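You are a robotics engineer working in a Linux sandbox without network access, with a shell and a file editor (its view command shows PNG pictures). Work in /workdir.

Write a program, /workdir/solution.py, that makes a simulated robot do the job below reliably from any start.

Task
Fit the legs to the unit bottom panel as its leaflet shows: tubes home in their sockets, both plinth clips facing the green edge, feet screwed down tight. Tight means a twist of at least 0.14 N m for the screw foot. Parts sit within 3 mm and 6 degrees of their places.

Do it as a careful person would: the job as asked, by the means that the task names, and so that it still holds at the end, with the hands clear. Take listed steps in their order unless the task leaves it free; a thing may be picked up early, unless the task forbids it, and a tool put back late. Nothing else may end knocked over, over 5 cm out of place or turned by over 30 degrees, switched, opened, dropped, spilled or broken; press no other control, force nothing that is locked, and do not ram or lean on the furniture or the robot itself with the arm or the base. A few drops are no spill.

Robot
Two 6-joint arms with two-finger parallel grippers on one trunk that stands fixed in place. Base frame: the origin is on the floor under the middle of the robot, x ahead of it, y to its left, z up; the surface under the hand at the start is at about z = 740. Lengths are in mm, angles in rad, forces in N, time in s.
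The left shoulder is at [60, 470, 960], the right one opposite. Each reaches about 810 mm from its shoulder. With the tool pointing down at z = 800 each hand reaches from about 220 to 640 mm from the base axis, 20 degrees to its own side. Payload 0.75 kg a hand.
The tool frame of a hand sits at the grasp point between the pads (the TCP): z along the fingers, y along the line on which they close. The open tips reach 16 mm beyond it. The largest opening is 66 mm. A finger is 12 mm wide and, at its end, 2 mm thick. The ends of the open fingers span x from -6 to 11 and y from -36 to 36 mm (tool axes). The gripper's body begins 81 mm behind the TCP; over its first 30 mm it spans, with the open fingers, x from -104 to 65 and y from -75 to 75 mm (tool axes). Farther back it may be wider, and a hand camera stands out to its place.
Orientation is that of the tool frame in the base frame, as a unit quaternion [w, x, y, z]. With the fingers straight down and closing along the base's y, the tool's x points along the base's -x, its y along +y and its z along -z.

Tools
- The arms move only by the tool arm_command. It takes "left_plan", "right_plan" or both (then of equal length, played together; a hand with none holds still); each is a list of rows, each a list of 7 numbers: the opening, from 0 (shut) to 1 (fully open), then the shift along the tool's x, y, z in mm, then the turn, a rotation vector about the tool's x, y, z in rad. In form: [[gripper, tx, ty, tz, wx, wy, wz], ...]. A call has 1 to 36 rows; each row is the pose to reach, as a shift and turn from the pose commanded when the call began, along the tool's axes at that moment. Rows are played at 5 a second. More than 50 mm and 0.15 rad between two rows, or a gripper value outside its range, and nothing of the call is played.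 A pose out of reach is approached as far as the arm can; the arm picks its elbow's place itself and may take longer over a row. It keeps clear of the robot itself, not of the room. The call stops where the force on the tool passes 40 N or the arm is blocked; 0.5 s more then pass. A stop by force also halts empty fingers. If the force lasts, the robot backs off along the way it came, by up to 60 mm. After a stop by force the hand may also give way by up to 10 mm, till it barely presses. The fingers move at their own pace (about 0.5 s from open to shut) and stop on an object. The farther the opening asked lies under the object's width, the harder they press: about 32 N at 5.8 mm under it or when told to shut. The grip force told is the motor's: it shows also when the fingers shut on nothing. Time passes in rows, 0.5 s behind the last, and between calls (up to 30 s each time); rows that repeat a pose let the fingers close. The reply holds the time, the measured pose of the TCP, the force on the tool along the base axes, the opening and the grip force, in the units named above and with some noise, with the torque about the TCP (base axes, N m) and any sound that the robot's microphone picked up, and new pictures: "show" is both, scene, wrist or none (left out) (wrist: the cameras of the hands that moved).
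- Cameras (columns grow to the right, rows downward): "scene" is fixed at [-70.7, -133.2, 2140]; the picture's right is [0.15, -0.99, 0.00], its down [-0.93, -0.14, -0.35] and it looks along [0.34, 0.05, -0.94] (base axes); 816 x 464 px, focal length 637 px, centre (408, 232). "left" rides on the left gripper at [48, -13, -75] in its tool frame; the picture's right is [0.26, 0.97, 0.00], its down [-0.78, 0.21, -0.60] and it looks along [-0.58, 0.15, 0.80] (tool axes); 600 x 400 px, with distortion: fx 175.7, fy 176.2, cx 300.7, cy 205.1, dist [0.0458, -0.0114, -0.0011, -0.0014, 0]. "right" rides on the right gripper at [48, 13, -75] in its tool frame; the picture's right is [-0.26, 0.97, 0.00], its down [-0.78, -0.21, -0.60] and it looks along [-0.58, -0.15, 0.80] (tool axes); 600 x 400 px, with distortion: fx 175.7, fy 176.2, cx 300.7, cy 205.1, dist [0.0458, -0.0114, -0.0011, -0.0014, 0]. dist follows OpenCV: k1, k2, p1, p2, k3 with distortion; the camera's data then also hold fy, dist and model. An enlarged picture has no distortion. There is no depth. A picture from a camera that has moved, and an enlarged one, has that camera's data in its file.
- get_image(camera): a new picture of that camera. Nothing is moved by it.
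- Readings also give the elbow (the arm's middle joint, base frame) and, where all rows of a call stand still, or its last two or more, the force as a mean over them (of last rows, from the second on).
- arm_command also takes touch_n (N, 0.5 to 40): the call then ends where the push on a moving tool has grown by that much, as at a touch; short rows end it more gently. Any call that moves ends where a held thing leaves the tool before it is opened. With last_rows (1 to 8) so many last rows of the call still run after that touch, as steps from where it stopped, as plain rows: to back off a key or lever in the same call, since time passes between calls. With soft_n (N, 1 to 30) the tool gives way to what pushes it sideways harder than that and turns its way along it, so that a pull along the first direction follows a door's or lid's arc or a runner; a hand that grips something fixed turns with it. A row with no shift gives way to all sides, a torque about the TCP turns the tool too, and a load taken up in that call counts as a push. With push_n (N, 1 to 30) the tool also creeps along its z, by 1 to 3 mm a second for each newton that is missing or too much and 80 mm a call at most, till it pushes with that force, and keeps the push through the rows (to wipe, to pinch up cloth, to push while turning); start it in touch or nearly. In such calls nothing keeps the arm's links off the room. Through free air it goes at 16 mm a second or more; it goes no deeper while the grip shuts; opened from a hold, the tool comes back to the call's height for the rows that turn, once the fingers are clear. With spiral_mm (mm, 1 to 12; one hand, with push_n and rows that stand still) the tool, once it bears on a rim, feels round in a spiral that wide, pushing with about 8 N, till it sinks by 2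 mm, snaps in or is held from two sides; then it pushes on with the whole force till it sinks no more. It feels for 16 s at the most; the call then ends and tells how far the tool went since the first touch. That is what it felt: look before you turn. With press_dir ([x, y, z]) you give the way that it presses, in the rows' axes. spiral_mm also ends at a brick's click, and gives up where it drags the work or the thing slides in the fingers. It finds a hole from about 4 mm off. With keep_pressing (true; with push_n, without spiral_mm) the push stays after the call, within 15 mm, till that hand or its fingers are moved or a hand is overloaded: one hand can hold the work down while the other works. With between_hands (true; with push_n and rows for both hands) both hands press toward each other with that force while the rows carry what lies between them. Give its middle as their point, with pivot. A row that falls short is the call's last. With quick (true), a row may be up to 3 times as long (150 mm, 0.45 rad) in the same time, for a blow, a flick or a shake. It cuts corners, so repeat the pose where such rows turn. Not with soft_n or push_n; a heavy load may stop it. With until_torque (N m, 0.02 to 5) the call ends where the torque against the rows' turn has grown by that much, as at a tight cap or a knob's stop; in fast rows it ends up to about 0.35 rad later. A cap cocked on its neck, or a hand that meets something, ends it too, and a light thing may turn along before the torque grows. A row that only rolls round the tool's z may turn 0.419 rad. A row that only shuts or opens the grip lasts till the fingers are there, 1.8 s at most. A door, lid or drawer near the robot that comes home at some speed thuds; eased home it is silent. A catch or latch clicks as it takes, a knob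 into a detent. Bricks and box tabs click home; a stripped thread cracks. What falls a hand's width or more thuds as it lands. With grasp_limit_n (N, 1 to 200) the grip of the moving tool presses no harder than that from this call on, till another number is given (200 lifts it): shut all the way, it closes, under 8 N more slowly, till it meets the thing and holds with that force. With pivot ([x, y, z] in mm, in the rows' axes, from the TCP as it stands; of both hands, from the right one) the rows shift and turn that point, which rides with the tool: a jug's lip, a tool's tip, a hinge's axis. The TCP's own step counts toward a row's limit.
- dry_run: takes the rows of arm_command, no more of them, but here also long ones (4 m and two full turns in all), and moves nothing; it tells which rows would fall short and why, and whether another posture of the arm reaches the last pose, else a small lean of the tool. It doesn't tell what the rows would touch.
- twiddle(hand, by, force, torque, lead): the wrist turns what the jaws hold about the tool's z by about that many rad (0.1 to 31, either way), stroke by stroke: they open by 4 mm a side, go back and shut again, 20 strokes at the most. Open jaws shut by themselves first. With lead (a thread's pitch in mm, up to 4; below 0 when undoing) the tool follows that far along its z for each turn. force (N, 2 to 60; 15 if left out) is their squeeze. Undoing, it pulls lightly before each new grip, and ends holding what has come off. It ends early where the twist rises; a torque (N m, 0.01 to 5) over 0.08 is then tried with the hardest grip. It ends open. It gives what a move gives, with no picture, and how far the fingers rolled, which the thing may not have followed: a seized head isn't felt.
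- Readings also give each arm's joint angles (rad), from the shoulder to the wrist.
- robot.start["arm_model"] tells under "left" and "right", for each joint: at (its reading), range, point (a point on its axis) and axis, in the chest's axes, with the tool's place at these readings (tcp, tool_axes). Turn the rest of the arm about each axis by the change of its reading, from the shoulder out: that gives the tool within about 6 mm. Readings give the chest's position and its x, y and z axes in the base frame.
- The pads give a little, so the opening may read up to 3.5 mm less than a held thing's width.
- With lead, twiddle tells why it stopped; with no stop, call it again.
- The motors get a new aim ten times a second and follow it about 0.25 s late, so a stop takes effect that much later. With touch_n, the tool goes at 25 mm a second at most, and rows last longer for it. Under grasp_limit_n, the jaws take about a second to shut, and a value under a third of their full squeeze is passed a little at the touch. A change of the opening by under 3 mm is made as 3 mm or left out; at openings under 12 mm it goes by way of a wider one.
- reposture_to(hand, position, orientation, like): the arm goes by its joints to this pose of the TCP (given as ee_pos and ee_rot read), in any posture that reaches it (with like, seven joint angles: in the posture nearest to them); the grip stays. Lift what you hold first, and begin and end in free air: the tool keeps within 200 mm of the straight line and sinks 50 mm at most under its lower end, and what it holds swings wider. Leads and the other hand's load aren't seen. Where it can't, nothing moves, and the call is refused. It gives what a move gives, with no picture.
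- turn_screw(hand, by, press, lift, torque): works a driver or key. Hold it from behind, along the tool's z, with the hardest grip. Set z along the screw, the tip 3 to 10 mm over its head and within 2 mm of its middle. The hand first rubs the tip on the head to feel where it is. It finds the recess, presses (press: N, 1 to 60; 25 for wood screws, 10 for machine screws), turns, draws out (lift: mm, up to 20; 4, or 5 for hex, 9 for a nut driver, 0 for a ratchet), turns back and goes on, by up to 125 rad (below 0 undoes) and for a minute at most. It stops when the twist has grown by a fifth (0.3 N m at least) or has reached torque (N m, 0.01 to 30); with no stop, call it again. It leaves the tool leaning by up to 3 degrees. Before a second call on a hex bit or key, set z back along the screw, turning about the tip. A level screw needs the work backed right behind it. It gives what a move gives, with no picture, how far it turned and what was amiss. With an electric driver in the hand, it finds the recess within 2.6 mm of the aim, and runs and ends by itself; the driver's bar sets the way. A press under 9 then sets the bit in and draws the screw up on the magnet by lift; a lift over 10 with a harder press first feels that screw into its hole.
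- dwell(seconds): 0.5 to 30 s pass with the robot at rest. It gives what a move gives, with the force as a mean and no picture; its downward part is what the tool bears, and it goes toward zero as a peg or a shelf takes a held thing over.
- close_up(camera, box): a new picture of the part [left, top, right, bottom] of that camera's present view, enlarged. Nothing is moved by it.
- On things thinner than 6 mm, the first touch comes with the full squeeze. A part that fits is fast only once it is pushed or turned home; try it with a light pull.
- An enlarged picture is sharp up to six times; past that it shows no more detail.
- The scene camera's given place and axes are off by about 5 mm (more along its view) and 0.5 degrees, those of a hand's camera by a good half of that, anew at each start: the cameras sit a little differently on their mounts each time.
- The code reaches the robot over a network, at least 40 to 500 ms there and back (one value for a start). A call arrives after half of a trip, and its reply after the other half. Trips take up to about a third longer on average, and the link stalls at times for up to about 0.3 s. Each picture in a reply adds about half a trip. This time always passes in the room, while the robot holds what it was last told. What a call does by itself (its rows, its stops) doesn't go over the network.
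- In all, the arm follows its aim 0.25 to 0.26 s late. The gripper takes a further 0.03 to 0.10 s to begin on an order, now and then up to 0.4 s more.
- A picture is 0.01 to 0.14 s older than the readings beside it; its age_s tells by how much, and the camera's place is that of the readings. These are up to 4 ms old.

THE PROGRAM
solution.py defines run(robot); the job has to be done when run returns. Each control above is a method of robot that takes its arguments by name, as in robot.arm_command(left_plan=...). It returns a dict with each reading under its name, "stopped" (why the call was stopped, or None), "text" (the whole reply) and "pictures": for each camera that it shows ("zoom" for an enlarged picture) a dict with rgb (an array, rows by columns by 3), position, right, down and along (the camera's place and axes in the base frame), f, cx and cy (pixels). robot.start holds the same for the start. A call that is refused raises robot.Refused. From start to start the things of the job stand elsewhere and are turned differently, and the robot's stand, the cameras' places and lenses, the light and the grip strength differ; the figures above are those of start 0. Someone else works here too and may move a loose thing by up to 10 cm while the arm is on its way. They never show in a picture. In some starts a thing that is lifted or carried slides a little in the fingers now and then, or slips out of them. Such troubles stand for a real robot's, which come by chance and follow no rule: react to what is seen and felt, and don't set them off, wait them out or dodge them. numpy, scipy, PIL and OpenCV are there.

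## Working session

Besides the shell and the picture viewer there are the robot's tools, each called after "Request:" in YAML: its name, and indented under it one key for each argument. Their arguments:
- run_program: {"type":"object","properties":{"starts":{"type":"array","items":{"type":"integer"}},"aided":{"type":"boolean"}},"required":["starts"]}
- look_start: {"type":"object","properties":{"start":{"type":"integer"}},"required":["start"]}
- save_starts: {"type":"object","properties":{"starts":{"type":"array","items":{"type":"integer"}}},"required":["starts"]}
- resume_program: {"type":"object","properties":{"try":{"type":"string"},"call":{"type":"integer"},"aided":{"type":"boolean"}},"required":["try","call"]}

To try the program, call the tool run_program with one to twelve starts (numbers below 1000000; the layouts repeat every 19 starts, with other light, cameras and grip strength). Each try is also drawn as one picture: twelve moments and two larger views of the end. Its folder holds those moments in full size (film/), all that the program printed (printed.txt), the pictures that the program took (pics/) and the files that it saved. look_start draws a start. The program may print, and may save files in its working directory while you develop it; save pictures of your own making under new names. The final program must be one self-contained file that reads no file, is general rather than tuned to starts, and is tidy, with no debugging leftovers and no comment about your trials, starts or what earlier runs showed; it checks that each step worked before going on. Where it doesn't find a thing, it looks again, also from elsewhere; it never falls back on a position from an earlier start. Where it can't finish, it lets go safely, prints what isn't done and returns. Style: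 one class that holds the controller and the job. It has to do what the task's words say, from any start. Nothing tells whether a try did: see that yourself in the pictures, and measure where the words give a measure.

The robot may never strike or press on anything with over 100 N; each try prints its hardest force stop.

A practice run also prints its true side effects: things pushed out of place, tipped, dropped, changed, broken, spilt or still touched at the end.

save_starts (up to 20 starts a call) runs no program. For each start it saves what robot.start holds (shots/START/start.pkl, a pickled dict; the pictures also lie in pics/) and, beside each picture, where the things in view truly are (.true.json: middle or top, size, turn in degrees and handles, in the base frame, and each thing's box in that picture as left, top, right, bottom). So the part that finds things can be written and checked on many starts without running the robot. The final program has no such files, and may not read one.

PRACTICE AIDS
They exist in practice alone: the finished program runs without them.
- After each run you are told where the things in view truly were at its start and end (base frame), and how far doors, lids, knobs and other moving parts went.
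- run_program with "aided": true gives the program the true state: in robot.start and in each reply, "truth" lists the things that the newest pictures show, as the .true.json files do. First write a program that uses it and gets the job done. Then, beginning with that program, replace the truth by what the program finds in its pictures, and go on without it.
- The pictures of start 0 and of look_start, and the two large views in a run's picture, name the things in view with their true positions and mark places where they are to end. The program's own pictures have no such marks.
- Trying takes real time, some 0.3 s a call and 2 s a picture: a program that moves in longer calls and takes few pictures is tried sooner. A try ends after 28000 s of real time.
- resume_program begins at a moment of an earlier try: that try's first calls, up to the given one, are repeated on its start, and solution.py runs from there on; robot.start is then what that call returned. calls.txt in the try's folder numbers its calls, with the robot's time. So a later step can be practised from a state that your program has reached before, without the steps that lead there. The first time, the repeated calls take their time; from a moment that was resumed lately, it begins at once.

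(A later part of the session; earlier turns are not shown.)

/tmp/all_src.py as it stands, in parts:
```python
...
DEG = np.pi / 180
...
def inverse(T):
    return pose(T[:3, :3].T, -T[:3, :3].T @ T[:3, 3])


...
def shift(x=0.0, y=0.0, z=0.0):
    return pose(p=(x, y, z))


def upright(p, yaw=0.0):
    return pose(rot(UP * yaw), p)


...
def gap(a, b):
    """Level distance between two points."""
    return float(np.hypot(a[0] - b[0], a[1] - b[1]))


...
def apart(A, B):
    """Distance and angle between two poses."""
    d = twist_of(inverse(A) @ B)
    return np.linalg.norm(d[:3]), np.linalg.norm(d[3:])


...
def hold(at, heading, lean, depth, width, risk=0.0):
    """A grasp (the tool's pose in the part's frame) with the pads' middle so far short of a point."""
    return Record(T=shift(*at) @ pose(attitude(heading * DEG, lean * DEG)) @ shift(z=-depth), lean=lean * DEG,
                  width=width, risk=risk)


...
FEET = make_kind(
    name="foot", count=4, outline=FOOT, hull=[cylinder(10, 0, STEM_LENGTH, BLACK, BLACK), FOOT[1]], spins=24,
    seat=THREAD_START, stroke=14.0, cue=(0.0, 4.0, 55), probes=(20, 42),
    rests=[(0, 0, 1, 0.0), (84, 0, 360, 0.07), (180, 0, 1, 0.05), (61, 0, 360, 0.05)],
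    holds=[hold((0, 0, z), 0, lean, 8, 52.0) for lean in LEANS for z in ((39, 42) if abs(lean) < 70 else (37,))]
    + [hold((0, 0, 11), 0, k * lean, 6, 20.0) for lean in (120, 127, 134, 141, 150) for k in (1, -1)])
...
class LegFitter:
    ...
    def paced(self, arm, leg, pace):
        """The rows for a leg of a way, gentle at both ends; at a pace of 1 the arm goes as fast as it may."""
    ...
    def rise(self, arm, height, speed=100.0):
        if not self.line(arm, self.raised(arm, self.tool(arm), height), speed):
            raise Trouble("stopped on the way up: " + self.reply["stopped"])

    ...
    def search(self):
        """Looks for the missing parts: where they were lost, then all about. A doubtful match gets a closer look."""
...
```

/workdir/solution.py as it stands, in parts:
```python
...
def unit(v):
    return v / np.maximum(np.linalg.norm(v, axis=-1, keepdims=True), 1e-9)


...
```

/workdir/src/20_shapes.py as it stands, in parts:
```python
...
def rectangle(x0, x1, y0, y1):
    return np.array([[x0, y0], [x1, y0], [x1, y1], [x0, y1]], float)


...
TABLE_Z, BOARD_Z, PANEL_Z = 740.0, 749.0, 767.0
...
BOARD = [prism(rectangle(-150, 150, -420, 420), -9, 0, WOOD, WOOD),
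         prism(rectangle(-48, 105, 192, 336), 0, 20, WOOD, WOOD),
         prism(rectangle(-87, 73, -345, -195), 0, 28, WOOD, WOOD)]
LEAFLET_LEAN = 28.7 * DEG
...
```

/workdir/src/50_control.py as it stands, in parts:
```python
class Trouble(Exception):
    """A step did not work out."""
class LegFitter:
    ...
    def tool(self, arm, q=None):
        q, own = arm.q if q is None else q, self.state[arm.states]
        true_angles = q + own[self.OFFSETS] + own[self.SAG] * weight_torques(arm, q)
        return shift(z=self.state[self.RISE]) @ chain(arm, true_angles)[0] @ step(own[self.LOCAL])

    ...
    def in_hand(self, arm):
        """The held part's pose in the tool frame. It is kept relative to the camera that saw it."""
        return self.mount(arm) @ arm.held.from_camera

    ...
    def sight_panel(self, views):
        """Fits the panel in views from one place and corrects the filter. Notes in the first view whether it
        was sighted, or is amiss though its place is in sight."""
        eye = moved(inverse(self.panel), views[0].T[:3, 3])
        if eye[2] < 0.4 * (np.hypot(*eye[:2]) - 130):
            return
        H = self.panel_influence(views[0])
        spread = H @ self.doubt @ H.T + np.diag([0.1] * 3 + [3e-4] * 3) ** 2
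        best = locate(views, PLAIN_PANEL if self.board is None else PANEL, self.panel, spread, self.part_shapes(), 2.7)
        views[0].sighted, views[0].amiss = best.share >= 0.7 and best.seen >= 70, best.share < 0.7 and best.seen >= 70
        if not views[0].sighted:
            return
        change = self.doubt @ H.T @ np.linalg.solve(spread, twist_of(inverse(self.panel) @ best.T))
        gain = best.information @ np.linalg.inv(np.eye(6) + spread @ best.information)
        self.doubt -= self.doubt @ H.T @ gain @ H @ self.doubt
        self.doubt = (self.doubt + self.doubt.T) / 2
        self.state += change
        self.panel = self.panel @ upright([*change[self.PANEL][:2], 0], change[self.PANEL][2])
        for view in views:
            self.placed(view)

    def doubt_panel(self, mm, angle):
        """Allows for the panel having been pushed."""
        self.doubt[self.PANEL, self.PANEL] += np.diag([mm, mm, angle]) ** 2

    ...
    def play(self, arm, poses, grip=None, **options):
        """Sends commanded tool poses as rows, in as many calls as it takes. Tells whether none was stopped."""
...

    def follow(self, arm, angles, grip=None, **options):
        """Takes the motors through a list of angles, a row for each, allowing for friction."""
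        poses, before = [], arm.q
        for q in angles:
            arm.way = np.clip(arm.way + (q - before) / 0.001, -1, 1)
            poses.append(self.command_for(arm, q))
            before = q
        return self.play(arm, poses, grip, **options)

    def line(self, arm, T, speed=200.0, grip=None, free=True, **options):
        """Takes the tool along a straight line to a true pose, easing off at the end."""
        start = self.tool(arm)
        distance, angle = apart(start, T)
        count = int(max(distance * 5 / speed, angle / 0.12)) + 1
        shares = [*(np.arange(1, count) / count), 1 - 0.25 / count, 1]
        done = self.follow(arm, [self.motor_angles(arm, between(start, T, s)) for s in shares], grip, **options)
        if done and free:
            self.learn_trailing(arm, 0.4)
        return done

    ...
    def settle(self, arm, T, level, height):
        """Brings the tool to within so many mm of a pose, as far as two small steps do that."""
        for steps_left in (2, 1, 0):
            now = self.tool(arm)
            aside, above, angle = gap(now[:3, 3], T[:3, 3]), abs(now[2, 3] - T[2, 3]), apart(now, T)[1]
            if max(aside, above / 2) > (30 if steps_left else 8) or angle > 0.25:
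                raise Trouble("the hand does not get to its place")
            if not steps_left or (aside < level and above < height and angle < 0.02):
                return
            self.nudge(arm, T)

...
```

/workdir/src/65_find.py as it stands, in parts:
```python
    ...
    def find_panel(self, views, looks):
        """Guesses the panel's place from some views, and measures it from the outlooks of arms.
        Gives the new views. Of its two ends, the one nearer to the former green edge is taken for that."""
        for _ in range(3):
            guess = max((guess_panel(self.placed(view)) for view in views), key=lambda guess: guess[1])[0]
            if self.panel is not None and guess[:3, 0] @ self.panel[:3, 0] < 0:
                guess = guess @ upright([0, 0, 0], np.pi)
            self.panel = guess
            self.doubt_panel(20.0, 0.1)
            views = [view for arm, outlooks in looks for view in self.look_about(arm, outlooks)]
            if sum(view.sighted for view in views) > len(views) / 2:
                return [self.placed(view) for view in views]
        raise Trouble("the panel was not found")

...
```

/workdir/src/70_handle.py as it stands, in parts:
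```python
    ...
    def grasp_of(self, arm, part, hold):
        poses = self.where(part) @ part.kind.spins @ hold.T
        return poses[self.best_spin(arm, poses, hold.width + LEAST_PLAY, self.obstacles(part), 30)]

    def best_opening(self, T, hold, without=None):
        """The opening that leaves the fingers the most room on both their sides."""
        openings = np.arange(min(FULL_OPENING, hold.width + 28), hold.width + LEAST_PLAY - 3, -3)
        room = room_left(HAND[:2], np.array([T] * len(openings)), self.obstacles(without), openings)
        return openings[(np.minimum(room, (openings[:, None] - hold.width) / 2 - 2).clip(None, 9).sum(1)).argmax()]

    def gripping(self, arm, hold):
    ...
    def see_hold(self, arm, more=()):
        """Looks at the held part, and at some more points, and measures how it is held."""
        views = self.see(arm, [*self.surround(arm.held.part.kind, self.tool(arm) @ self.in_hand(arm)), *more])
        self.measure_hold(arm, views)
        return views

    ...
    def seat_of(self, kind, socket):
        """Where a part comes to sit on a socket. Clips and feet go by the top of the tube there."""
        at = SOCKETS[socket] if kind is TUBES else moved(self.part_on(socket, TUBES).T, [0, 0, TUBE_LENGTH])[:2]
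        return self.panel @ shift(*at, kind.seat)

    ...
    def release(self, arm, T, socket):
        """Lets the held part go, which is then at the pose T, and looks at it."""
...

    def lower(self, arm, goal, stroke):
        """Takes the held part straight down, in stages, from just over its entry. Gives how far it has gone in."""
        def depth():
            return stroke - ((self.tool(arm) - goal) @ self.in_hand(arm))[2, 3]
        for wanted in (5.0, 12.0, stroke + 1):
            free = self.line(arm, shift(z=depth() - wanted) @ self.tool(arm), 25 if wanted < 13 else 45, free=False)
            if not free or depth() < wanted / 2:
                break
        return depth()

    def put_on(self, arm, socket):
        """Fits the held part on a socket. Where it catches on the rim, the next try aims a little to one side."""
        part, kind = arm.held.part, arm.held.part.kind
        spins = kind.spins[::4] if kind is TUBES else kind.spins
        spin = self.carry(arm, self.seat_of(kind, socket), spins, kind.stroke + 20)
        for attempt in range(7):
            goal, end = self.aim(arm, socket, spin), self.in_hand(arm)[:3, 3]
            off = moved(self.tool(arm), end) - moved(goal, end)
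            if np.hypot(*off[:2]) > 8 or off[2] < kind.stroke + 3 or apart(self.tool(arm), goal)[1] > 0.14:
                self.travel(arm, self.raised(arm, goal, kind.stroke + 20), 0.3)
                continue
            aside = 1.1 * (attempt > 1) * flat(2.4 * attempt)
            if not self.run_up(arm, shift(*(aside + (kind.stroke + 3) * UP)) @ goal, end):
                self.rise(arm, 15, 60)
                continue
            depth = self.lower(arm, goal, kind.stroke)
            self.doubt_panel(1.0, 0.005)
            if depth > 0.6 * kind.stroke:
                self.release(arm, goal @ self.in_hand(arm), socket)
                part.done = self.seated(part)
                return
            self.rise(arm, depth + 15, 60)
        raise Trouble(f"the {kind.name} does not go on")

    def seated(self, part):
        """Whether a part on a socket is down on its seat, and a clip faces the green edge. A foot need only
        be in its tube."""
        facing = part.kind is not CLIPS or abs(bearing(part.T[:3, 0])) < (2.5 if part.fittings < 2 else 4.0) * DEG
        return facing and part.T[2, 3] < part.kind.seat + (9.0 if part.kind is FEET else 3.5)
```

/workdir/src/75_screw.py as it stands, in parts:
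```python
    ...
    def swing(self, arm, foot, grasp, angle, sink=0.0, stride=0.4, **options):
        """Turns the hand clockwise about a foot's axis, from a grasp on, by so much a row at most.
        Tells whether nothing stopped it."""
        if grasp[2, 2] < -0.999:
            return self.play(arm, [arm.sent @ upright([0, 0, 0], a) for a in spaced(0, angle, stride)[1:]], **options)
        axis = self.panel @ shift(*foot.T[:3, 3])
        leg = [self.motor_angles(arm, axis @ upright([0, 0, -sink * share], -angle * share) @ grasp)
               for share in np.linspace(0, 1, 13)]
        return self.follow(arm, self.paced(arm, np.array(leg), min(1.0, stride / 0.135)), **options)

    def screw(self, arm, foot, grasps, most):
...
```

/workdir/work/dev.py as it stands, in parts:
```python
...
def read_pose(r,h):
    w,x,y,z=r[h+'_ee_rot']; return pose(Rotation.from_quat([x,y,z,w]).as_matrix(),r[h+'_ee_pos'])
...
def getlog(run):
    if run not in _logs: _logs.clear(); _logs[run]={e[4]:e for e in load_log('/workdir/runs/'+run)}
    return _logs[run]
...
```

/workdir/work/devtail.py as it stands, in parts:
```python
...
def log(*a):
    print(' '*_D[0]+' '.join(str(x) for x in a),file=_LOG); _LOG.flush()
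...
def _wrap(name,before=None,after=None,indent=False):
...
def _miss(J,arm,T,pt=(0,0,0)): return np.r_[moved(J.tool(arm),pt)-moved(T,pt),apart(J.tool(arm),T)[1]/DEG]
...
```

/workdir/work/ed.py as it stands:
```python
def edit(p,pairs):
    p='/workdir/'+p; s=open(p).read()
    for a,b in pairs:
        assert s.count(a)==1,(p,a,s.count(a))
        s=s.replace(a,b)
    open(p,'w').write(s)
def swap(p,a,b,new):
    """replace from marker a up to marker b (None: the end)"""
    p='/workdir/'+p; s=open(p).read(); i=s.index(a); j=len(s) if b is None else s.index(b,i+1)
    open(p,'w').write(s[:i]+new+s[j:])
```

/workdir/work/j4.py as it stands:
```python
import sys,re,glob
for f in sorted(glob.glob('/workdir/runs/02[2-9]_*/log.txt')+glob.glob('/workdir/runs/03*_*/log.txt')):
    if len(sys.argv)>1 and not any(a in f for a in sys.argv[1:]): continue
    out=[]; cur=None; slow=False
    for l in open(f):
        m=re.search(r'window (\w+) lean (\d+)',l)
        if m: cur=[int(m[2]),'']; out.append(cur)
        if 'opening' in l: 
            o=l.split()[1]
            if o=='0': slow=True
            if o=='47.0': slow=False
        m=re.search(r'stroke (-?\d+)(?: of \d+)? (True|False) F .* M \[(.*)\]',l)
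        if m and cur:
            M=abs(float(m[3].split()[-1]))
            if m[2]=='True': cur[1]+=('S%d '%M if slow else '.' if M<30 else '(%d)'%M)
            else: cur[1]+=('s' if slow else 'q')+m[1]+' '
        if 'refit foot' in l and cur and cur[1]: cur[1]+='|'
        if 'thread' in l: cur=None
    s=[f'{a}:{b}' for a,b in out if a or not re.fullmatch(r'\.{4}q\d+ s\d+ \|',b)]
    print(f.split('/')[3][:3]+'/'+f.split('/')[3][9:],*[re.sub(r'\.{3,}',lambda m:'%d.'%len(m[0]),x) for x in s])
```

```bash
cd /workdir && cat work/devtail.py | head -150; ls runs | tail -15; cat work/ctx.sh work/show.sh work/x3.py
```

```text
import pickle, time, traceback, os, io
np.set_printoptions(precision=1,suppress=True,linewidth=200)
_LOG=open('log.txt','w')
_D=[0]
def log(*a):
    print(' '*_D[0]+' '.join(str(x) for x in a),file=_LOG); _LOG.flush()
class _P(pickle.Pickler):
    def persistent_id(s,o):
        for n,k in (('TUBES',TUBES),('CLIPS',CLIPS),('FEET',FEET)):
            if o is k: return n
class _U(pickle.Unpickler):
    def persistent_load(s,n): return globals()[n]
def _dumps(o):
    b=io.BytesIO(); _P(b).dump(o); return b.getvalue()
def _state(J): return {k:v for k,v in J.__dict__.items() if k!='robot' and k!='reply' and not callable(v)}
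class Rec:
    def __init__(s, robot):
        s.r = robot; s.start = robot.start; s.Refused = robot.Refused; s.file=open('log.pkl','wb'); pickle.dump(('start', {}, robot.start, None, 0),s.file); s.job=None; s.truth=robot.start.get('truth'); s.n=0; s.t=0; s.np=0
    def __getattr__(s, n):
        f = getattr(s.r, n)
        def g(**k):
            snap=s.job and n in ('get_image','close_up') and _dumps(_state(s.job))
            s.n+=1
            try: r = f(**k)
            except s.Refused as e: log('TROUBLE REFUSED #%d'%s.n,n,str(e)[:150]); raise
            pickle.dump((n, k, r, snap, s.n),s.file); s.t=r.get('time_s',s.t); s.np+=bool(snap)
            if r.get('truth') and n!='close_up': s.truth=r['truth']
            if r.get('stopped'): log('#%d STOPPED'%s.n,r['stopped'][:230])
            for key in r:
                if 'sound' in key or 'heard' in key: log('#%d'%s.n,key,r[key])
            return r
        return g
    def save(s):
        s.file.close()
    def mark(s,name=None,**extra):
        open('mark_%s.pkl'%(name or s.n),'wb').write(_dumps((s.n,_state(s.job),extra))); log('MARK',s.n,'t=%d'%s.t)
    def restore(s,path):
        s.n,d,extra=_U(open(path,'rb')).load(); J=LegFitter.__new__(LegFitter); J.__dict__.update(d); J.robot=s; J.reply=s.start; s.job=J; return J,extra
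def true_panel(things):
    t=[t for t in things if t['name']=='unit bottom panel'][0]
    return upright([*t['centre'][:2],PANEL_Z],(t['yaw']+90)*DEG)
_NAMES=dict(tube='leg tube',clip='plinth clip',foot='screw foot')
def _truth(J,kind,T):
    """believed minus true middle (panel-relative), and the truth"""
    th=J.robot.truth
    if not th: return ''
    try: J._tp=true_panel(th)[:3,3]
    except IndexError: pass
    c=moved(T,kind.middle)-(J.panel[:3,3]-getattr(J,'_tp',J.panel[:3,3]))
    ts=[t for t in th if t['name']==_NAMES[kind.name]]
    if not ts: return 'no truth'
    t=min(ts,key=lambda t:np.linalg.norm(t['centre']-c)); s='err%s tilt %d/%s'%(c-t['centre'],np.arccos(min(1,T[2,2]))/DEG,t['tilt'])
    if T[2,2]>.9 and kind is not FEET: s+=' yawerr %.1f'%(wrap(bearing(T[:3,0])/DEG-t['yaw']-90,60 if kind is TUBES else 360))
    return s
def _wrap(name,before=None,after=None,indent=False):
    f=getattr(LegFitter,name,None)
    if f is None: return
    def g(J,*a,**k):
        c=before(J,*a,**k) if before else None
        _D[0]+=indent
        try: r=f(J,*a,**k)
        finally: _D[0]-=indent
        if after: after(J,r,c,*a,**k)
        return r
    setattr(LegFitter,name,g)
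_last=[None]
_locate=locate
def locate(*a,**k):
    r=_locate(*a,**k); _last[0]=r; r.d=twist_of(inverse(a[2])@r.T)*[1,1,1,57,57,57]; return r
def _f(): r=_last[0]; return '%.2f %.2f/%d %s'%(r.share,r.presence,r.seen,r.d)
def _miss(J,arm,T,pt=(0,0,0)): return np.r_[moved(J.tool(arm),pt)-moved(T,pt),apart(J.tool(arm),T)[1]/DEG]
def _acc(J,r,c,ms,least):
    for p in J.parts[c:]: log('found',p.kind.name,'%.2f'%[m.score for m in ms if getattr(m,'T',None) is p.T][0],moved(p.T,p.kind.middle),'up %.1f'%p.T[2,2],_truth(J,p.kind,p.T))
_wrap('accept',lambda J,*a:len(J.parts),_acc)
_wrap('look_at',lambda J,s:log('look_at #%d'%J.robot.n,s))
_wrap('swing',lambda J,a,*x,**k:a.q[5],lambda J,r,c,a,f,g,angle,*x,**k:k and log('#%d stroke %d of %d'%(J.robot.n,(a.q[5]-c)/DEG,angle/DEG),r,'F',np.array(J.reply[a.name+'_force']),'M',np.array(J.reply[a.name+'_wrist_torque'])*100,'t',J.robot.t))
_wrap('turning_window',None,lambda J,r,c,f:log('window',r[0].name,'lean %d'%(np.arccos(-r[1][0][2,2]-1e-12)/DEG),5*len(r[1])))
_wrap('bring',lambda J,kind,s:log('BRING',kind.name,s),indent=True)
_wrap('plan_move',lambda J,*a:J.robot.mark(),lambda J,m,c,*a:log('plan',m and (m.arm.name,'lean %d w %d'%(m.hold.lean/DEG,m.hold.width),'cost %.1f'%m.cost,moved(J.where(m.part),m.part.kind.middle),'->',m.socket,None if m.T is None else moved(m.T,m.part.kind.middle))))
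def _thread(J,s):
    th=J.robot.truth
    if not th: return None
    at=moved(J.panel,[*SOCKETS[s],0]); g=lambda n:[t for t in th if t['name']==n and gap(t['centre'],at)<16]
    return g('screw foot')[0]['yaw']-g('leg tube')[0]['yaw'] if g('screw foot') and g('leg tube') else None
_TH={}
def _t0(J,s): J.robot.mark(); log('TIGHTEN',s); _TH.setdefault(s,_thread(J,s))
_wrap('tighten',_t0,lambda J,r,c,s:log('thread',None if _TH[s] is None or _thread(J,s) is None else wrap(_thread(J,s)-_TH[s],360),'left %.1f'%(J.part_on(s,FEET).T[2,3]-THREAD_END)),indent=True)
_wrap('search',lambda J:any(J.missing(k) for k in KINDS) and log('SEARCH',[J.missing(k) for k in KINDS]),indent=True)
_wrap('recover',lambda J:log('RECOVER'),indent=True)
_wrap('tell_ends',None,lambda J,r,*a:log('ends',r))
def _hold(J,r,c,a,v):
    T=v[0].T@a.held.from_camera; f=fit(v,a.held.shape,T,np.full(6,1e-3),J.scenery(a.held.part),(3,),1.5) if 0 else _last[0]
    log('hold %.2f/%d'%(f.share,f.seen),twist_of(inverse(c)@a.held.from_camera)*[1,1,1,57,57,57],_truth(J,a.held.part.kind,T))
_wrap('measure_hold',lambda J,a,v:a.held.from_camera,_hold)
_T=[0,16]
_RB=[None]
def _t5(t,m):
    log('TROUBLE #%d'%_RB[0].n,str(m)[:150]); _T[0]+=1
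    if _T[0]>_T[1]: raise RuntimeError('too many troubles')
Trouble.__init__=_t5
_wrap('look_on',lambda J,k,s:log('LOOK_ON',k.name,s),indent=True)
_wrap('put_on',lambda J,*a:log('put_on #%d'%J.robot.n),indent=True)
_wrap('put_down',lambda J,*a:log('put_down #%d'%J.robot.n),indent=True)
_wrap('seated',None,lambda J,r,c,p:log('seated',p.kind.name,r,p.T[:3,3]-[*SOCKETS[p.socket],p.kind.seat],'yaw %.1f'%(bearing(p.T[:3,0])/DEG)))
_wrap('run_up',lambda J,*a:J.robot.n,lambda J,r,c,a,T,pt:log('run_up',J.robot.n-c,_miss(J,a,T,pt)))
_wrap('sight_panel',None,lambda J,r,c,v:log('#%d panel'%J.robot.n,v[0].sighted,_f()))
_wrap('refit',None,lambda J,r,c,p,v,*a:log('refit' if len(v)>1 else ' other',p.kind.name,_f(),_truth(J,p.kind,J.where(p))))
_wrap('measure_hexagon',None,lambda J,r,c,a,v:log('hex',_truth(J,TUBES,J.tool(a)@J.in_hand(a))))
_wrap('settle',lambda J,a,T,*x,**k:(J.robot.n,_miss(J,a,T,k.get('point',(0,0,0)))),lambda J,r,c,a,T,*x,**k:log('settle',c[1],'->',J.robot.n-c[0],_miss(J,a,T,k.get('point',(0,0,0)))))
_wrap('lower',None,lambda J,r,c,a,T,s:log('#%d lower'%J.robot.n,r>.6*s,a.held.part.kind.name,_miss(J,a,T,J.in_hand(a)[:3,3]),'F',np.array(J.reply[a.name+'_force'])))
_wrap('set_opening',lambda J,a,o:J.robot.n,lambda J,r,c,a,o:J.robot.n>c and log('opening',o,a.opening,J.reply[a.name+'_finger_force']))
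def run(robot):
    rb=_RB[0]=Rec(robot); t0=time.process_time()
    try: experiment(rb)
    except Exception: log(traceback.format_exc()); print(traceback.format_exc()[-200:])
    finally:
        rb.save(); log('END calls',rb.n,'pics',rb.np,'t',rb.t,'cpu %d'%(time.process_time()-t0))
        if rb.job: rb.mark('end')
def experiment(rb):
    J=LegFitter(rb); rb.job=J; J.do_job()
023_start4
023_start5
023_start7
024_start31
024_start32
024_start33
024_start34
024_start35
024_start36
024_start37
024_start38
024_start39
024_start40
024_start41
024_start42
#!/bin/bash
# ctx.sh run pattern before after
grep -v "MARK\|panel True" /workdir/runs/$1/log.txt | sed 's/array(//g; s/  */ /g; s/; the commanded.*//' | grep -m1 -B$3 -A$4 -- "$2" | cut -c1-135
#!/bin/bash
# show.sh run from to : terse log lines
grep -v "MARK\|panel True\| other\|opening\|settle" /workdir/runs/$1/log.txt | sed 's/array(//g; s/  */ /g; s/; the commanded.*//; s/\[ /[/g' | cut -c1-120 | sed -n "$2,$3p"

def experiment(rb):
    J,_=rb.restore(MARK); J.survey=lambda:None; J.do_job()
```

```bash
cd /workdir && r=$(ls -d runs/024_*38*); echo $r; grep -n "lower False" $r/log.txt; work/ctx.sh $(basename $r) "lower False" 14 8 | cut -c1-170
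```

```text
runs/024_start38
54:  #59 lower False tube [-0.3  0.4 20.4  0.3] F [2.3 0.7 2.5]
326:  #368 lower False foot [3.5 2.6 7.3 1.2] F [0.3 0.6 8.3]
331:  #376 lower False foot [ 5.6  3.  18.5  1.9] F [ 5.9  5.1 15.9]
 hold 0.88/266 [ 6.7 -4.2 -1.9 -2.3 -3.1 0. ] 
 opening 62.0 61.9 0.1
 refit tube 0.87 0.94/272 [-0.3 -0.4 0.1 -0.3 -0.4 -0. ] 
 plan ('right', 'lean 20 w 34', 'cost 3.8', [332.7, 12.3, 815.1]), '->', 3, None)
 refit tube 0.88 0.92/336 [-0.5 1. -0.3 0.7 0.5 -0. ] 
 opening 62.0 62.1 0.1
 settle [-0.3 0.7 -0.2 0.2] -> 0 [-0.3 0.7 -0.2 0.2]
 opening 0 32.5 32.8
 hold 0.87/373 [ 1.3 0. 0.4 -0.1 -0.7 0. ] 
 hex 
 put_on #51
 hold 0.94/370 [-0.2 -0. -0. 0. 0.1 -0. ] 
 hex 
 run_up 4 [-2.2 -0.6 -2.2 0.3]
 #59 lower False tube [-0.3 0.4 20.4 0.3] F [2.3 0.7 2.5]
 hold 0.94/354 [-0.3 0.1 -1.7 0.1 0.4 -0. ] 
 hex 
 run_up 2 [ 0.1 -0.6 -0.4 0.2]
 #67 lower True tube [ 0.5 -0.6 -0.1 0.3] F [0.8 1.1 2.1]
 opening 62.0 62.1 0.0
 refit tube 0.91 0.94/292 [ 1. -0. -1. 0.1 -0.4 0. ] 
 other foot 0.63 0.94/133 [ 0.2 0.5 0.2 -0.2 -0.4 -0. ] 
 seated tube True [ 1. -0. -1.] yaw -0.0
```

```bash
cd /workdir && sed -n 312,350p runs/024_start38/log.txt | cut -c1-150; grep -h "lower False" runs/02[1-4]*/log.txt | awk '{$1="";print}' | cut -c1-90 | sort | head -60
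```

```text
BRING foot 3
 MARK 349 t=580
 plan ('right', 'lean 10 w 52', 'cost 2.4', array([ 513.3, -256.1,  770.1]), '->', 3, None)
 #353 panel True 0.92 0.96/212 [-0.4 -0.6 -0.2 -0.   0.  -0.1]
 refit foot 0.79 0.91/333 [-0.9 -0.3  0.9 -0.2  1.   0. ] 
 settle [-0.7 -0.6 -1.1  0.3] -> 0 [-0.7 -0.6 -1.1  0.3]
 opening 0 50.2 32.7
 #358 panel True 0.90 0.94/163 [-0.   0.3  0.3  0.   0.  -0. ]
 hold 0.74/299 [ 0.7 -0.1  0.3 -0.1  0.3  0. ] 
 put_on #358
  #361 panel True 0.86 0.88/418 [ 0.7  0.4 -0.1 -0.1 -0.2 -0.2]
  hold 0.68/287 [-0.5 -0.  -0.4 -0.   0.4 -0. ] 
  refit tube 0.77 0.84/77 [-0.2 -0.   0.2  0.2  0.1  0. ] 
  run_up 4 [-0.1  0.5  1.2  0.2]
  #368 lower False foot [3.5 2.6 7.3 1.2] F [0.3 0.6 8.3]
  #371 panel True 0.87 0.89/408 [ 0.3  0.   0.  -0.1 -0.1 -0.1]
  hold 0.66/282 [ 1.6  0.2 -7.8  0.6 -2.  -0. ] 
  refit tube 0.38 0.38/45 [ 0.2  0.2 -0.  -0.1  0.  -0. ] 
  run_up 4 [1.5 1.1 2.6 0.6]
  #376 lower False foot [ 5.6  3.  18.5  1.9] F [ 5.9  5.1 15.9]
  #379 panel True 0.83 0.87/434 [ 0.1  0.4  0.  -0.  -0.1 -0.1]
  hold 0.72/298 [-8.1  0.2  1.9  0.1 11.9  0. ] 
  refit tube 0.29 0.34/91 [-0.1  0.2  0.   1.6  0.9  0. ] 
  TROUBLE #379 a tube is not in its socket
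RECOVER
 #382 panel True 0.85 0.87/259 [ 0.2 -0.8  0.2  0.   0.  -0. ]
 put_down #382
  TROUBLE #383 the hand does not get to its place
RECOVER
 #386 panel True 0.90 0.91/257 [0.6 0.1 0.5 0.1 0.2 0.3]
 put_down #386
  #389 panel False 0.69 0.73/442 [-1.9  0.3  0.9 -0.  -0.  -0.2]
  TROUBLE #389 the foot does not show in the fingers
RECOVER
 #392 panel False 0.69 0.72/259 [-0.4 -0.1  0.5  0.1  0.2 -0.1]
 #395 panel True 0.89 0.90/246 [ 0.4  2.7 -0.1 -0.   0.1  0.6]
 #397 panel False 0.69 0.72/259 [0.5 0.2 0.4 0.1 0.  0.1]
 #399 panel False 0.20 0.28/207 [17.9  7.6 -0.5 -0.   0.1  1.4]
 #401 panel False 0.20 0.26/139 [-5.2 13.5 -0.  -0.   0.  -1.5]
 lower False clip [ 0.4 -1.7 71.7 0.5] F [ 0.1 -1. 1.8]
 lower False clip [ 1.1 0.8 72.8 0.5] F [0.2 2. 5.9]
 lower False clip [ 1.2 1. 72.9 0.5] F [0. 1.9 4.4]
 lower False clip [ 2.7 -3.6 81.1 1.5] F [-0.8 2.8 14.4]
 lower False clip [-0.1 -0.8 71.6 0.8] F [ 2.6 -1.2 3.3]
 lower False clip [-0.1 -1.1 71.6 0.7] F [ 1.1 -1.4 3.9]
 lower False foot [ 0.5 -0.7 12.1 0.3] F [ 1.1 -1.2 1.7]
 lower False foot [ 0.9 0.1 11.7 0.4] F [-0.8 1.4 1.8]
 lower False foot [ 5.6 3. 18.5 1.9] F [ 5.9 5.1 15.9]
 lower False foot [-0. -0.6 11.9 0.3] F [0.3 1.4 1.4]
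 lower False foot [3.5 2.6 7.3 1.2] F [0.3 0.6 8.3]
 lower False tube [ 0.1 0.5 19.9 0.1] F [0. 0.1 1.8]
 lower False tube [ 0.2 -3. 18.5 0.5] F [-3.1 3.9 13.1]
 lower False tube [ 0.3 0.9 19.8 0.2] F [0.3 1. 1.7]
 lower False tube [ 0.4 -0.4 20.3 0.4] F [0. 0.1 3. ]
 lower False tube [ 0.6 -1.4 19.5 0.2] F [-0.4 0.3 3.8]
 lower False tube [ 0.7 -0.4 20. 0.5] F [-0.9 0.3 2.6]
 lower False tube [ 0.8 -1.9 19.8 0.2] F [1.6 0. 3.2]
 lower False tube [ 0.8 1.2 20.5 0.3] F [-0.1 -1.4 3.1]
 lower False tube [ 1. -1.8 19.9 0.1] F [-3.5 3.4 5.8]
 lower False tube [ 1.2 -0.3 19.7 0.4] F [-0.2 0.9 3.4]
 lower False tube [ 1.2 0.1 19.6 0.3] F [0.4 0.5 4.3]
 lower False tube [ 1.2 0.4 19.7 0.3] F [-0.7 -0.6 5.1]
 lower False tube [ 1.6 -2. 19.9 0.2] F [ 1.4 -1.4 6.1]
 lower False tube [ 1.8 -2.2 19. 1.1] F [-3.5 7.2 10.3]
 lower False tube [ 2.2 -5.7 19.7 1.1] F [ 0.5 -0.3 8.2]
 lower False tube [ 2.7 0.9 18. 0.8] F [-1.9 -1.6 7.2]
 lower False tube [ 2.7 3.2 21.9 0.5] F [-0.1 1.2 6.7]
 lower False tube [ 3.2 -4.5 19. 1.1] F [-1. 4.3 10.3]
 lower False tube [ 3.6 -4.7 18.9 1.3] F [-0.7 3.7 8.5]
 lower False tube [ 3.8 0.6 19.1 1.4] F [ 0.1 1.3 10.2]
 lower False tube [ 3.9 -6.2 18.6 1.5] F [ 1.7 -3.3 8.9]
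 lower False tube [-0.1 -0.8 20.5 0.6] F [ 1. -1.4 4.4]
 lower False tube [-0.1 -1.2 20.1 0.2] F [ 0.7 -1.3 5.7]
 lower False tube [-0.1 0.1 19.9 0.1] F [1. 0.1 3.4]
 lower False tube [-0.3 -1.2 21.1 0.7] F [ 2.2 -0.3 3.6]
 lower False tube [-0.3 0.4 20.4 0.3] F [2.3 0.7 2.5]
```

```bash
cd /workdir && cat > work/s1.py <<'E'
import glob,re,numpy as np,sys
R=[]
for f in glob.glob('runs/02[2-4]*/log.txt'):
    for l in open(f):
        m=re.search(r'settle \[(.*)\] -> (\d+) \[(.*)\]',l)
        if m:
            a=np.array(m[1].split(),float); b=np.array(m[3].split(),float)
            R.append((max(np.hypot(*a[:2]),abs(a[2])),int(m[2]),max(np.hypot(*b[:2]),abs(b[2])),f.split('/')[1]))
a=np.array([r[:3] for r in R]); print(len(a),np.percentile(a[:,0],[50,90,99,99.9,100]),np.percentile(a[:,2],[50,90,99,99.9,100]))
print([(round(r[0],1),r[1],round(r[2],1),r[3]) for r in R if r[0]>9 or r[2]>4.5][:30])
E
python3 work/s1.py; python3 work/j4.py 024 | cut -c1-150 | grep S; cat work/j5.py
```

```text
1669 [ 1.48660687  3.7        15.332      19.4324     20.1       ] [ 1.04403065  1.74642492  4.19108131  9.2976     30.68436084]
[(np.float64(13.8), 2, np.float64(1.3), '022_start8'), (np.float64(11.5), 2, np.float64(0.9), '022_start8'), (np.float64(16.7), 1, np.float64(0.6), '022_start8'), (np.float64(15.7), 2, np.float64(2.3), '022_start3'), (np.float64(14.3), 2, np.float64(2.2), '024_start35'), (np.float64(14.6), 2, np.float64(1.6), '024_start35'), (np.float64(14.9), 2, np.float64(0.9), '023_start0'), (np.float64(2.8), 2, np.float64(5.0), '023_start0'), (np.float64(4.5), 2, np.float64(8.7), '023_start0'), (np.float64(14.4), 2, np.float64(1.6), '022_start12'), (np.float64(10.6), 2, np.float64(10.5), '024_start37'), (np.float64(13.8), 2, np.float64(2.0), '024_start37'), (np.float64(15.1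), 1, np.float64(0.5), '024_start41'), (np.float64(4.6), 2, np.float64(4.8), '024_start41'), (np.float64(16.4), 1, np.float64(0.4), '023_start7'), (np.float64(16.9), 2, np.float64(1.8), '023_start7'), (np.float64(15.1), 1, np.float64(1.5), '022_start16'), (np.float64(17.1), 2, np.float64(3.0), '022_start16'), (np.float64(18.4), 2, np.float64(1.1), '022_start15'), (np.float64(10.6), 2, np.float64(0.6), '024_start39'), (np.float64(15.1), 2, np.float64(1.6), '022_start6'), (np.float64(16.6), 2, np.float64(1.8), '022_start6'), (np.float64(16.2), 2, np.float64(4.2), '023_start17'), (np.float64(19.2), 2, np.float64(4.2), '023_start17'), (np.float64(20.1), 1, np.float64(0.9), '022_start10'), (np.float64(2.4), 2, np.float64(5.8), '022_start10'), (np.float64(13.8), 1, np.float64(1.4), '022_start10'), (np.float64(10.1), 1, np.float64(0.4), '023_start2'), (np.float64(17.7), 2, np.float64(2.2), '023_start11'), (np.float64(9.2), 1, np.float64(0.9), '024_start32')]
024/31 15:11.q22 S76 q6 s3 |
024/34 45:17.q10 S78 q10 S71 q16 S33 q133 s42 |
024/37 5:9.(35)q2 s5 | 45:16.q18 S98 q6 s122 |q6 s4 |
exec(open('/workdir/work/dev.py').read())
np.set_printoptions(precision=1)
for run in sys.argv[1:]:
    lg=getlog(run)
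    for n in sorted(lg):
        nm,k,r,snap,_=lg[n]
        if nm!='arm_command' or k.get('until_torque')!=0.4: continue
        h='left' if 'left_plan' in k else 'right'; P=np.array(k[h+'_plan'])
        if np.abs(P[:,1:4]).max()<1e-6: continue
        ax=unit(P[-1,4:]); p=lg[n-1][2]; M0=np.array(p[h+'_wrist_torque']); R=read_pose(p,h)[:3,:3]
        print(run[:3],run[9:],n,'first turn %.1f off %d'%(np.linalg.norm(P[0,4:])/DEG,np.arccos(unit(P[0,4:])@ax)/DEG),'shift %.1f'%np.linalg.norm(P[0,1:4]),'M0z %.2f'%M0[2],'Mz %.2f'%r[h+'_wrist_torque'][2],(r['stopped'] or 'FREE')[:18].replace('stopped in',''),'dt %.1f'%(r['time_s']-p['time_s']),'op',p[h+'_opening'],p[h+'_finger_force'])
```

```bash
cd /workdir && python3 - <<'E'
import glob,re,numpy as np
for f in glob.glob('runs/02[2-4]*/log.txt'):
    L=open(f).read().split('\n')
    for i,l in enumerate(L):
        m=re.search(r'settle \[(.*)\] -> (\d+) \[(.*)\]',l)
        if m:
            b=np.array(m[3].split(),float)
            if max(np.hypot(*b[:2]),abs(b[2]))>5.5: print(f[5:-8],'|',L[i-1].strip()[:50],'|',re.sub(' +',' ',l.strip()),'|',L[i+1].strip()[:40])
E
```

```text
023_start0 | opening 66.0 65.6 0.0 | settle [1. 0.2 4.5 0.9] -> 2 [-2.3 -0.7 -8.7 1.5] | opening 47.0 48.6 9.3
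024_start37 | refit clip 0.83 0.92/662 [ 0.3  0.7  1.6 -0.2 -0.3 | settle [ 0.9 1.1 10.6 0.3] -> 2 [ 1. 1.3 10.5 0.7] | #160 STOPPED stopped in row 1 (left hand
022_start10 | opening 66.0 65.9 0.1 | settle [ 0.7 -2.3 1.7 1.2] -> 2 [-0.5 1.4 -5.8 1.1] | opening 47.0 50.3 19.9
024_start40 | refit foot 0.69 0.88/288 [ 0.5 -0.3  0.5 -1.5 -1.4 | settle [3.4 0.5 5.2 0.6] -> 2 [-0.8 0.2 -6.4 0.7] | opening 47.0 50.2 16.0
024_start34 | opening 66.0 65.8 0.0 | settle [ 1.3 -1.3 4.9 0.5] -> 2 [-0.6 1.1 -5.9 1. ] | opening 47.0 50.2 12.0
022_start9 | opening 66.0 66.1 0.1 | settle [ 2.9 4. 18.4 1.8] -> 2 [-1.3 0.9 -6. 0.8] | opening 0 50.4 28.8
023_start4 | #292 STOPPED stopped in row 1 (left hand): the for | settle [ -5.4 3.9 12.7 130.5] -> 2 [-13.2 -27.7 15.6 5.4] | opening 47.0 46.9 0.1
```

```bash
cd /workdir && cat > /tmp/e.py <<'E'
exec(open('/workdir/work/ed.py').read())
swap('src/70_handle.py','    def lower(self','    def put_on(self','''    def depth(self, arm):
        """How far the held part has gone in toward its seat."""
        kind = arm.held.part.kind
        return PANEL_Z + kind.seat + kind.stroke - (self.tool(arm) @ self.in_hand(arm))[2, 3]

    def lower(self, arm):
        """Takes the held part straight down, in stages, from just over its entry. Tells whether it went in.
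        Where the hand stops short, the part may yet have slid in through the fingers, and a foot that has met its
        thread must not be lifted again."""
        kind = arm.held.part.kind
        for wanted in (5.0, 12.0, kind.stroke + 1):
            T = shift(z=self.depth(arm) - wanted) @ self.tool(arm)
            if not self.line(arm, T, 25 if wanted < 13 else 45, free=False) or self.depth(arm) < wanted / 2:
                break
        self.doubt_panel(1.0, 0.005)
        if self.depth(arm) <= 0.6 * kind.stroke:
            try:
                self.see_hold(arm)
            except Trouble:
                if kind is FEET and self.depth(arm) > 4:
                    return True
                raise
        return self.depth(arm) > 0.6 * kind.stroke

''')
edit('src/70_handle.py',[('''            depth = self.lower(arm, goal, kind.stroke)
            self.doubt_panel(1.0, 0.005)
            if depth > 0.6 * kind.stroke:
                self.release(arm, goal @ self.in_hand(arm), socket)
                part.done = self.seated(part)
                return
            self.rise(arm, depth + 15, 60)
''','''            if self.lower(arm):
                self.release(arm, self.seat_of(kind, socket) @ spin, socket)
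                part.done = self.seated(part)
                return
            self.rise(arm, max(self.depth(arm), 0) + 15, 60)
'''),
('''        return openings[(np.minimum(room, (openings[:, None] - hold.width) / 2 - 2).clip(None, 9).sum(1)).argmax()]
''','''        inside = (openings - hold.width) / 2 - 2
        return openings[(np.exp(-room / 3).sum(1) + 2 * np.exp(-inside / 3)).argmin()]
''')])
edit('src/50_control.py',[('''        views[0].sighted, views[0].amiss = best.share >= 0.7 and best.seen >= 70, best.share < 0.7 and best.seen >= 70
''','''        matched = best.share >= (0.6 if best.seen >= 200 else 0.7)
        views[0].sighted, views[0].amiss = best.seen >= 70 and matched, best.seen >= 70 and not matched
'''),
('''    def follow(self, arm, angles, grip=None, **options):
        """Takes the motors through a list of angles, a row for each, allowing for friction."""
''','''    def commands(self, arm, angles):
        """The poses to command for the motors to pass through a list of angles, allowing for friction."""
'''),
('''        return self.play(arm, poses, grip, **options)
''','''        return poses

    def follow(self, arm, angles, **options):
        return self.play(arm, self.commands(arm, angles), **options)
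'''),
('speed=200.0, grip=None, free=True','speed=200.0, free=True'),
('for s in shares], grip, **options)','for s in shares], **options)'),
('''        for steps_left in (2, 1, 0):
            now = self.tool(arm)
            aside, above, angle = gap(now[:3, 3], T[:3, 3]), abs(now[2, 3] - T[2, 3]), apart(now, T)[1]
            if max(aside, above / 2) > (30 if steps_left else 8) or angle > 0.25:
                raise Trouble("the hand does not get to its place")
            if not steps_left or (aside < level and above < height and angle < 0.02):
                return
''','''        highest = np.inf
        for steps_left in (2, 1, 0):
            now = self.tool(arm)
            aside, above, angle = gap(now[:3, 3], T[:3, 3]), now[2, 3] - T[2, 3], apart(now, T)[1]
            if max(aside, abs(above) / 2) > (30 if steps_left else 8) or above > highest or angle > 0.25:
                raise Trouble("the hand does not get to its place")
            if not steps_left or (aside < level and abs(above) < height and angle < 0.02):
                return
            highest = max(7.0, 0.6 * above)
'''),
('''as far as two small steps do that."""''','''as far as two small steps do that.
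        A hand that stays too high is resting on something."""''')])
edit('src/65_find.py',[('''        for _ in range(3):
            guess = max(''','''        former = self.panel
        for _ in range(3):
            guess = max('''),
('if self.panel is not None and guess[:3, 0] @ self.panel[:3, 0] < 0:','if former is not None and guess[:3, 0] @ former[:3, 0] < 0:'),
('''        raise Trouble("the panel was not found")''','''        self.panel = former
        raise Trouble("the panel was not found")''')])
edit('src/75_screw.py',[('''        return self.follow(arm, self.paced(arm, np.array(leg), min(1.0, stride / 0.135)), **options)
''','''        onset = axis @ upright([0, 0, 0], -np.sign(angle) * 1.5 * DEG) @ inverse(axis) @ arm.sent
        rows = self.commands(arm, self.paced(arm, np.array(leg), min(1.0, stride / 0.135)))
        return self.play(arm, [onset] * bool(options) + rows, **options)
'''),
('''        Tells whether nothing stopped it."""
        if grasp''','''        Tells whether nothing stopped it. The first row is a pure turn, as it sets the axis of a stop on torque."""
        if grasp''')])
edit('src/20_shapes.py',[('rectangle(-48, 105, 192, 336)','rectangle(-48, 105, 190, 334)'),('rectangle(-87, 73, -345, -195)','rectangle(-91, 70, -345, -195)')])
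edit('work/devtail.py',[("_wrap('lower',None,lambda J,r,c,a,T,s:log('#%d lower'%J.robot.n,r>.6*s,a.held.part.kind.name,_miss(J,a,T,J.in_hand(a)[:3,3]),'F',np.array(J.reply[a.name+'_force'])))",
"_wrap('lower',None,lambda J,r,c,a:log('#%d lower'%J.robot.n,r,a.held.part.kind.name,'depth %.1f'%J.depth(a),'F',np.array(J.reply[a.name+'_force'])))")])
E
python3 /tmp/e.py; grep -n "grip=\|, grip" src/*.py; grep -n "self.line(\|self.follow(" src/*.py | cut -c1-150; python3 work/j5.py 024_start31 024_start34 024_start37 | cut -c1-120
```

```text
src/50_control.py:145:    def play(self, arm, poses, grip=None, **options):
src/50_control.py:199:        done = self.follow(arm, [self.motor_angles(arm, between(start, T, s)) for s in shares], **options)
src/50_control.py:238:            if not self.follow(arm, [(arm.q + top) / 2] + [top + (q - top) * s for s in (0, 0, 0.3, 0.6, 0.85, 1, 1)]):
src/55_travel.py:62:        if not self.follow(arm, [q for leg in legs for q in self.paced(arm, leg, pace)] + [legs[-1][-1]]):
src/55_travel.py:71:        if not self.line(arm, self.raised(arm, self.tool(arm), height), speed):
src/70_handle.py:169:        self.line(arm, shift(z=-1) @ goal, 45, free=False)
src/70_handle.py:203:            if not self.line(arm, T, 25 if wanted < 13 else 45, free=False) or self.depth(arm) < wanted / 2:
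src/80_job.py:22:        self.line(arm, T, 25, free=False, touch_n=10)
024 31 313 first turn 2.4 off 51 shift 16.8 M0z 0.14 Mz 0.76 FREE dt 8.5 op 50.8 19.4
024 31 323 first turn 1.7 off 56 shift 12.9 M0z 0.06 Mz 0.08  row 4 ( dt 1.6 op 50.8 19.8
024 34 461 first turn 2.7 off 68 shift 21.0 M0z 0.12 Mz 0.78 FREE dt 5.8 op 50.5 20.5
024 34 472 first turn 1.8 off 55 shift 16.7 M0z 0.11 Mz 0.71 FREE dt 9.0 op 50.8 21.1
024 34 480 first turn 1.6 off 38 shift 16.7 M0z 0.02 Mz 0.33 FREE dt 11.1 op 50.8 21.1
024 34 492 first turn 2.7 off 37 shift 16.3 M0z -0.02 Mz 0.28  row 14  dt 6.4 op 47.8 20.9
024 37 261 first turn 1.1 off 52 shift 7.6 M0z 0.06 Mz -0.02  row 5 ( dt 1.5 op 50.2 32.6
024 37 446 first turn 2.6 off 68 shift 17.8 M0z -0.01 Mz 0.98 FREE dt 10.1 op 50.4 32.9
024 37 455 first turn 1.9 off 63 shift 15.1 M0z -0.04 Mz 0.00  row 25  dt 9.9 op 49.9 33.0
024 37 470 first turn 2.6 off 48 shift 16.3 M0z -0.12 Mz 0.05  row 5 ( dt 1.7 op 50.2 33.5
```

```bash
cd /workdir; sed -n 443,448p runs/024_start37/calls.txt | cut -c1-200; cat work/dev.py | head -40
```

```text
443 813.3 s arm_command
444 814.2 s arm_command
445 815.7 s arm_command
446 825.8 s arm_command
447 826.9 s arm_command
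448 829.7 s arm_command
import glob, pickle, json, time, sys, os
import numpy as np
np.set_printoptions(precision=2,suppress=True,linewidth=200)
_src=''.join(open(_f).read() for _f in sorted(glob.glob('/workdir/src/[0-8]*.py')))
open('/tmp/all_src.py','w').write(_src)
exec(compile(_src,'/tmp/all_src.py','exec'))
def load_pic(path):
    p=json.load(open(path[:-4]+'.json')); p['rgb']=cv2.imread(path)[:,:,::-1].copy(); return p
def draw(view,things,scale=1,others=(),im=None,col=(0,255,0),spacing=2.0):
    if im is None: im=cv2.resize((view.rgb[:,:,::-1]**0.7*255).astype(np.uint8),None,fx=scale,fy=scale,interpolation=cv2.INTER_CUBIC)
    for shape,T in things:
        e=visible_edges(view,shape,T,others,spacing)
        for u,v in project(view,moved(T,e.points)): cv2.circle(im,(int(((u+.5)*scale-.5)*16),int(((v+.5)*scale-.5)*16)),10,col,-1,cv2.LINE_AA,4)
    return im
def tile(ims,cols,out):
    h=max(i.shape[0] for i in ims); w=max(i.shape[1] for i in ims); rows=(len(ims)+cols-1)//cols
    M=np.zeros((rows*h,cols*w,3),np.uint8)
    for k,i in enumerate(ims):
        y,x=divmod(k,cols); M[y*h:y*h+i.shape[0],x*w:x*w+i.shape[1]]=i
    cv2.imwrite(out,M)
def read_pose(r,h):
    w,x,y,z=r[h+'_ee_rot']; return pose(Rotation.from_quat([x,y,z,w]).as_matrix(),r[h+'_ee_pos'])
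def true_panel(things):
    t=[t for t in things if t['name']=='unit bottom panel'][0]
    return upright([*t['centre'][:2],PANEL_Z],(t['yaw']+90)*DEG)
def load_mark(path):
    n,d,extra=pickle.load(open(path,'rb')); J=LegFitter.__new__(LegFitter); J.__dict__.update(d); return J,extra
def load_log(run):
    f=open(run+'/log.pkl','rb'); out=[]
    while f.peek(1):
        e=pickle.load(f)
        if isinstance(e,list): return e
        out.append(e)
    return out
def load_survey(run,mark='mark_end.pkl'):
    J,_=load_mark(run+'/'+mark); lg=load_log(run); views=[]; truth={}
    for i,(n,k,r,snap) in enumerate(lg):
        for t in r.get('truth') or []:
            if not any(t['name']==o['name'] and gap(t['centre'],o['centre'])<5 for o in truth.values()): truth[len(truth)]=t
        if n=='get_image':
```

```bash
cd /workdir && cat > work/t1.py <<'E'
exec(open('/workdir/work/dev.py').read())
run,n,variant=sys.argv[1],int(sys.argv[2]),sys.argv[3]
lg=getlog(run); k=dict(lg[n][1]); h='left' if 'left_plan' in k else 'right'; P=k[h+'_plan']
R=read_pose(lg[n-1][2],h)[:3,:3]; ax=unit(np.array(P[-1][4:])); print(len(P),'axis in base',R@ax, np.array(P)[:4])
if variant=='onset': k[h+'_plan']=([[P[0][0],0,0,0,*(ax*1.5*DEG).tolist()]]+P)[:36]
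open('/workdir/solution.py','w').write('''
def run(robot):
    r=robot.arm_command(**%r)
    print(r['stopped'],r['%s_wrist_torque'],r['time_s']-robot.start['time_s'],robot.start['%s_wrist_torque'])
'''%(k,h,h))
E
python3 work/t1.py 024_start37 446 onset
```

```text
25 axis in base [ 0.02 -0.02 -1.  ] [[  0.   -15.59   4.19  -7.62   0.04  -0.03  -0.01]
 [  0.   -13.88   3.95  -7.73   0.07  -0.02   0.03]
 [  0.   -13.13   4.59  -8.15   0.1   -0.02   0.06]
 [  0.   -12.89   4.89  -8.28   0.14  -0.02   0.1 ]]
```

Request:
resume_program:
  try: "024_start37"
  call: 445

```text
start 37: the program ran to its end; ended at 818 s after 1 calls; force stops 1, the hardest at 50 N; side effects: plinth foot3 is still touched; picture: runs/025_start37/film.png
truly, at the start (base frame, mm): unit bottom panel middle [486.0, 97.0, 773.0], turned -91.0 degrees; leg tube middle [609.0, 281.0, 797.0], turned 14.0 degrees; leg tube middle [373.0, 456.0, 797.0], turned 62.0 degrees; leg tube middle [562.0, 455.0, 797.0], turned 67.0 degrees; leg tube middle [453.0, 460.0, 797.0], turned -16.0 degrees; plinth clip middle [625.0, 439.0, 765.0], turned -173.0 degrees; plinth clip middle [352.0, 379.0, 765.0], turned -146.0 degrees; screw foot middle [411.0, -126.0, 773.0], turned -91.0 degrees; screw foot middle [336.0, -225.0, 771.0], turned 148.0 degrees; screw foot middle [511.0, -128.0, 773.0], turned -91.0 degrees; screw foot middle [588.0, -168.0, 771.0], turned -56.0 degrees; unit legs kit board middle [477.0, 98.0, 758.0], turned -91.0 degrees; unit legs leaflet middle [761.0, -40.0, 873.0], turned -92.0 degrees
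truly, at the end (base frame, mm): unit bottom panel middle [484.0, 97.0, 773.0], turned -91.0 degrees; leg tube middle [562.0, 200.0, 823.0], turned 28.0 degrees; leg tube middle [412.0, 204.0, 823.0], turned 25.0 degrees; leg tube middle [407.0, -7.0, 823.0], turned -31.0 degrees; leg tube middle [557.0, -10.0, 823.0], turned -35.0 degrees; plinth clip middle [402.0, 204.0, 813.0], turned -90.0 degrees; plinth clip middle [396.0, -6.0, 813.0], turned -92.0 degrees; screw foot middle [562.0, 200.0, 867.0], turned -49.0 degrees; screw foot middle [412.0, 204.0, 867.0], turned -99.0 degrees; screw foot middle [510.0, -128.0, 773.0], turned -91.0 degrees; screw foot middle [557.0, -10.0, 867.0], turned -73.0 degrees; unit legs kit board middle [475.0, 98.0, 758.0], turned -91.0 degrees; unit legs leaflet middle [761.0, -40.0, 873.0], turned -92.0 degrees; brown mailer right inner wall middle [453.0, 759.0, 741.0], turned to 0.0 degrees (shut 90.0, open 0.0); brown mailer right wall top middle [453.0, 792.0, 741.0], turned to 0.0 degrees (shut 90.0, open 0.0); brown mailer right front ear middle [367.0, 835.0, 741.0], turned to -0.0 degrees (shut 90.0, open 0.0)
truly, parts that move: brown mailer right inner wall turns from 90 (shut) to 0 (open) degrees: 0 at the start, 0 to 0 on the way, 0 at the end; brown mailer right wall top turns from 90 (shut) to 0 (open) degrees: 0 at the start, 0 to 0 on the way, 0 at the end; brown mailer right front ear turns from 90 (shut) to 0 (open) degrees: -0 at the start, -0 to -0 on the way, -0 at the end; brown mailer right outer wall turns from 90 (shut) to 0 (open) degrees: -0 at the start, -0 to -0 on the way, -0 at the end; brown mailer right back ear turns from 90 (shut) to 0 (open) degrees: 0 at the start, 0 to 0 on the way, 0 at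 the end
stopped in row 6 (right hand): the torque grew by the amount asked; the commanded pose is now the measured one [0.04, -0.12, 0.02] 1.7999999999999545 [0.12, -0.13, -0.05]
```

```bash
cd /workdir && python3 work/t1.py 024_start34 461 onset | head -1
```

```text
25 axis in base [ 0.    0.04 -1.  ] [[  0.   -18.05   3.95  -9.98   0.03  -0.03  -0.01]
```

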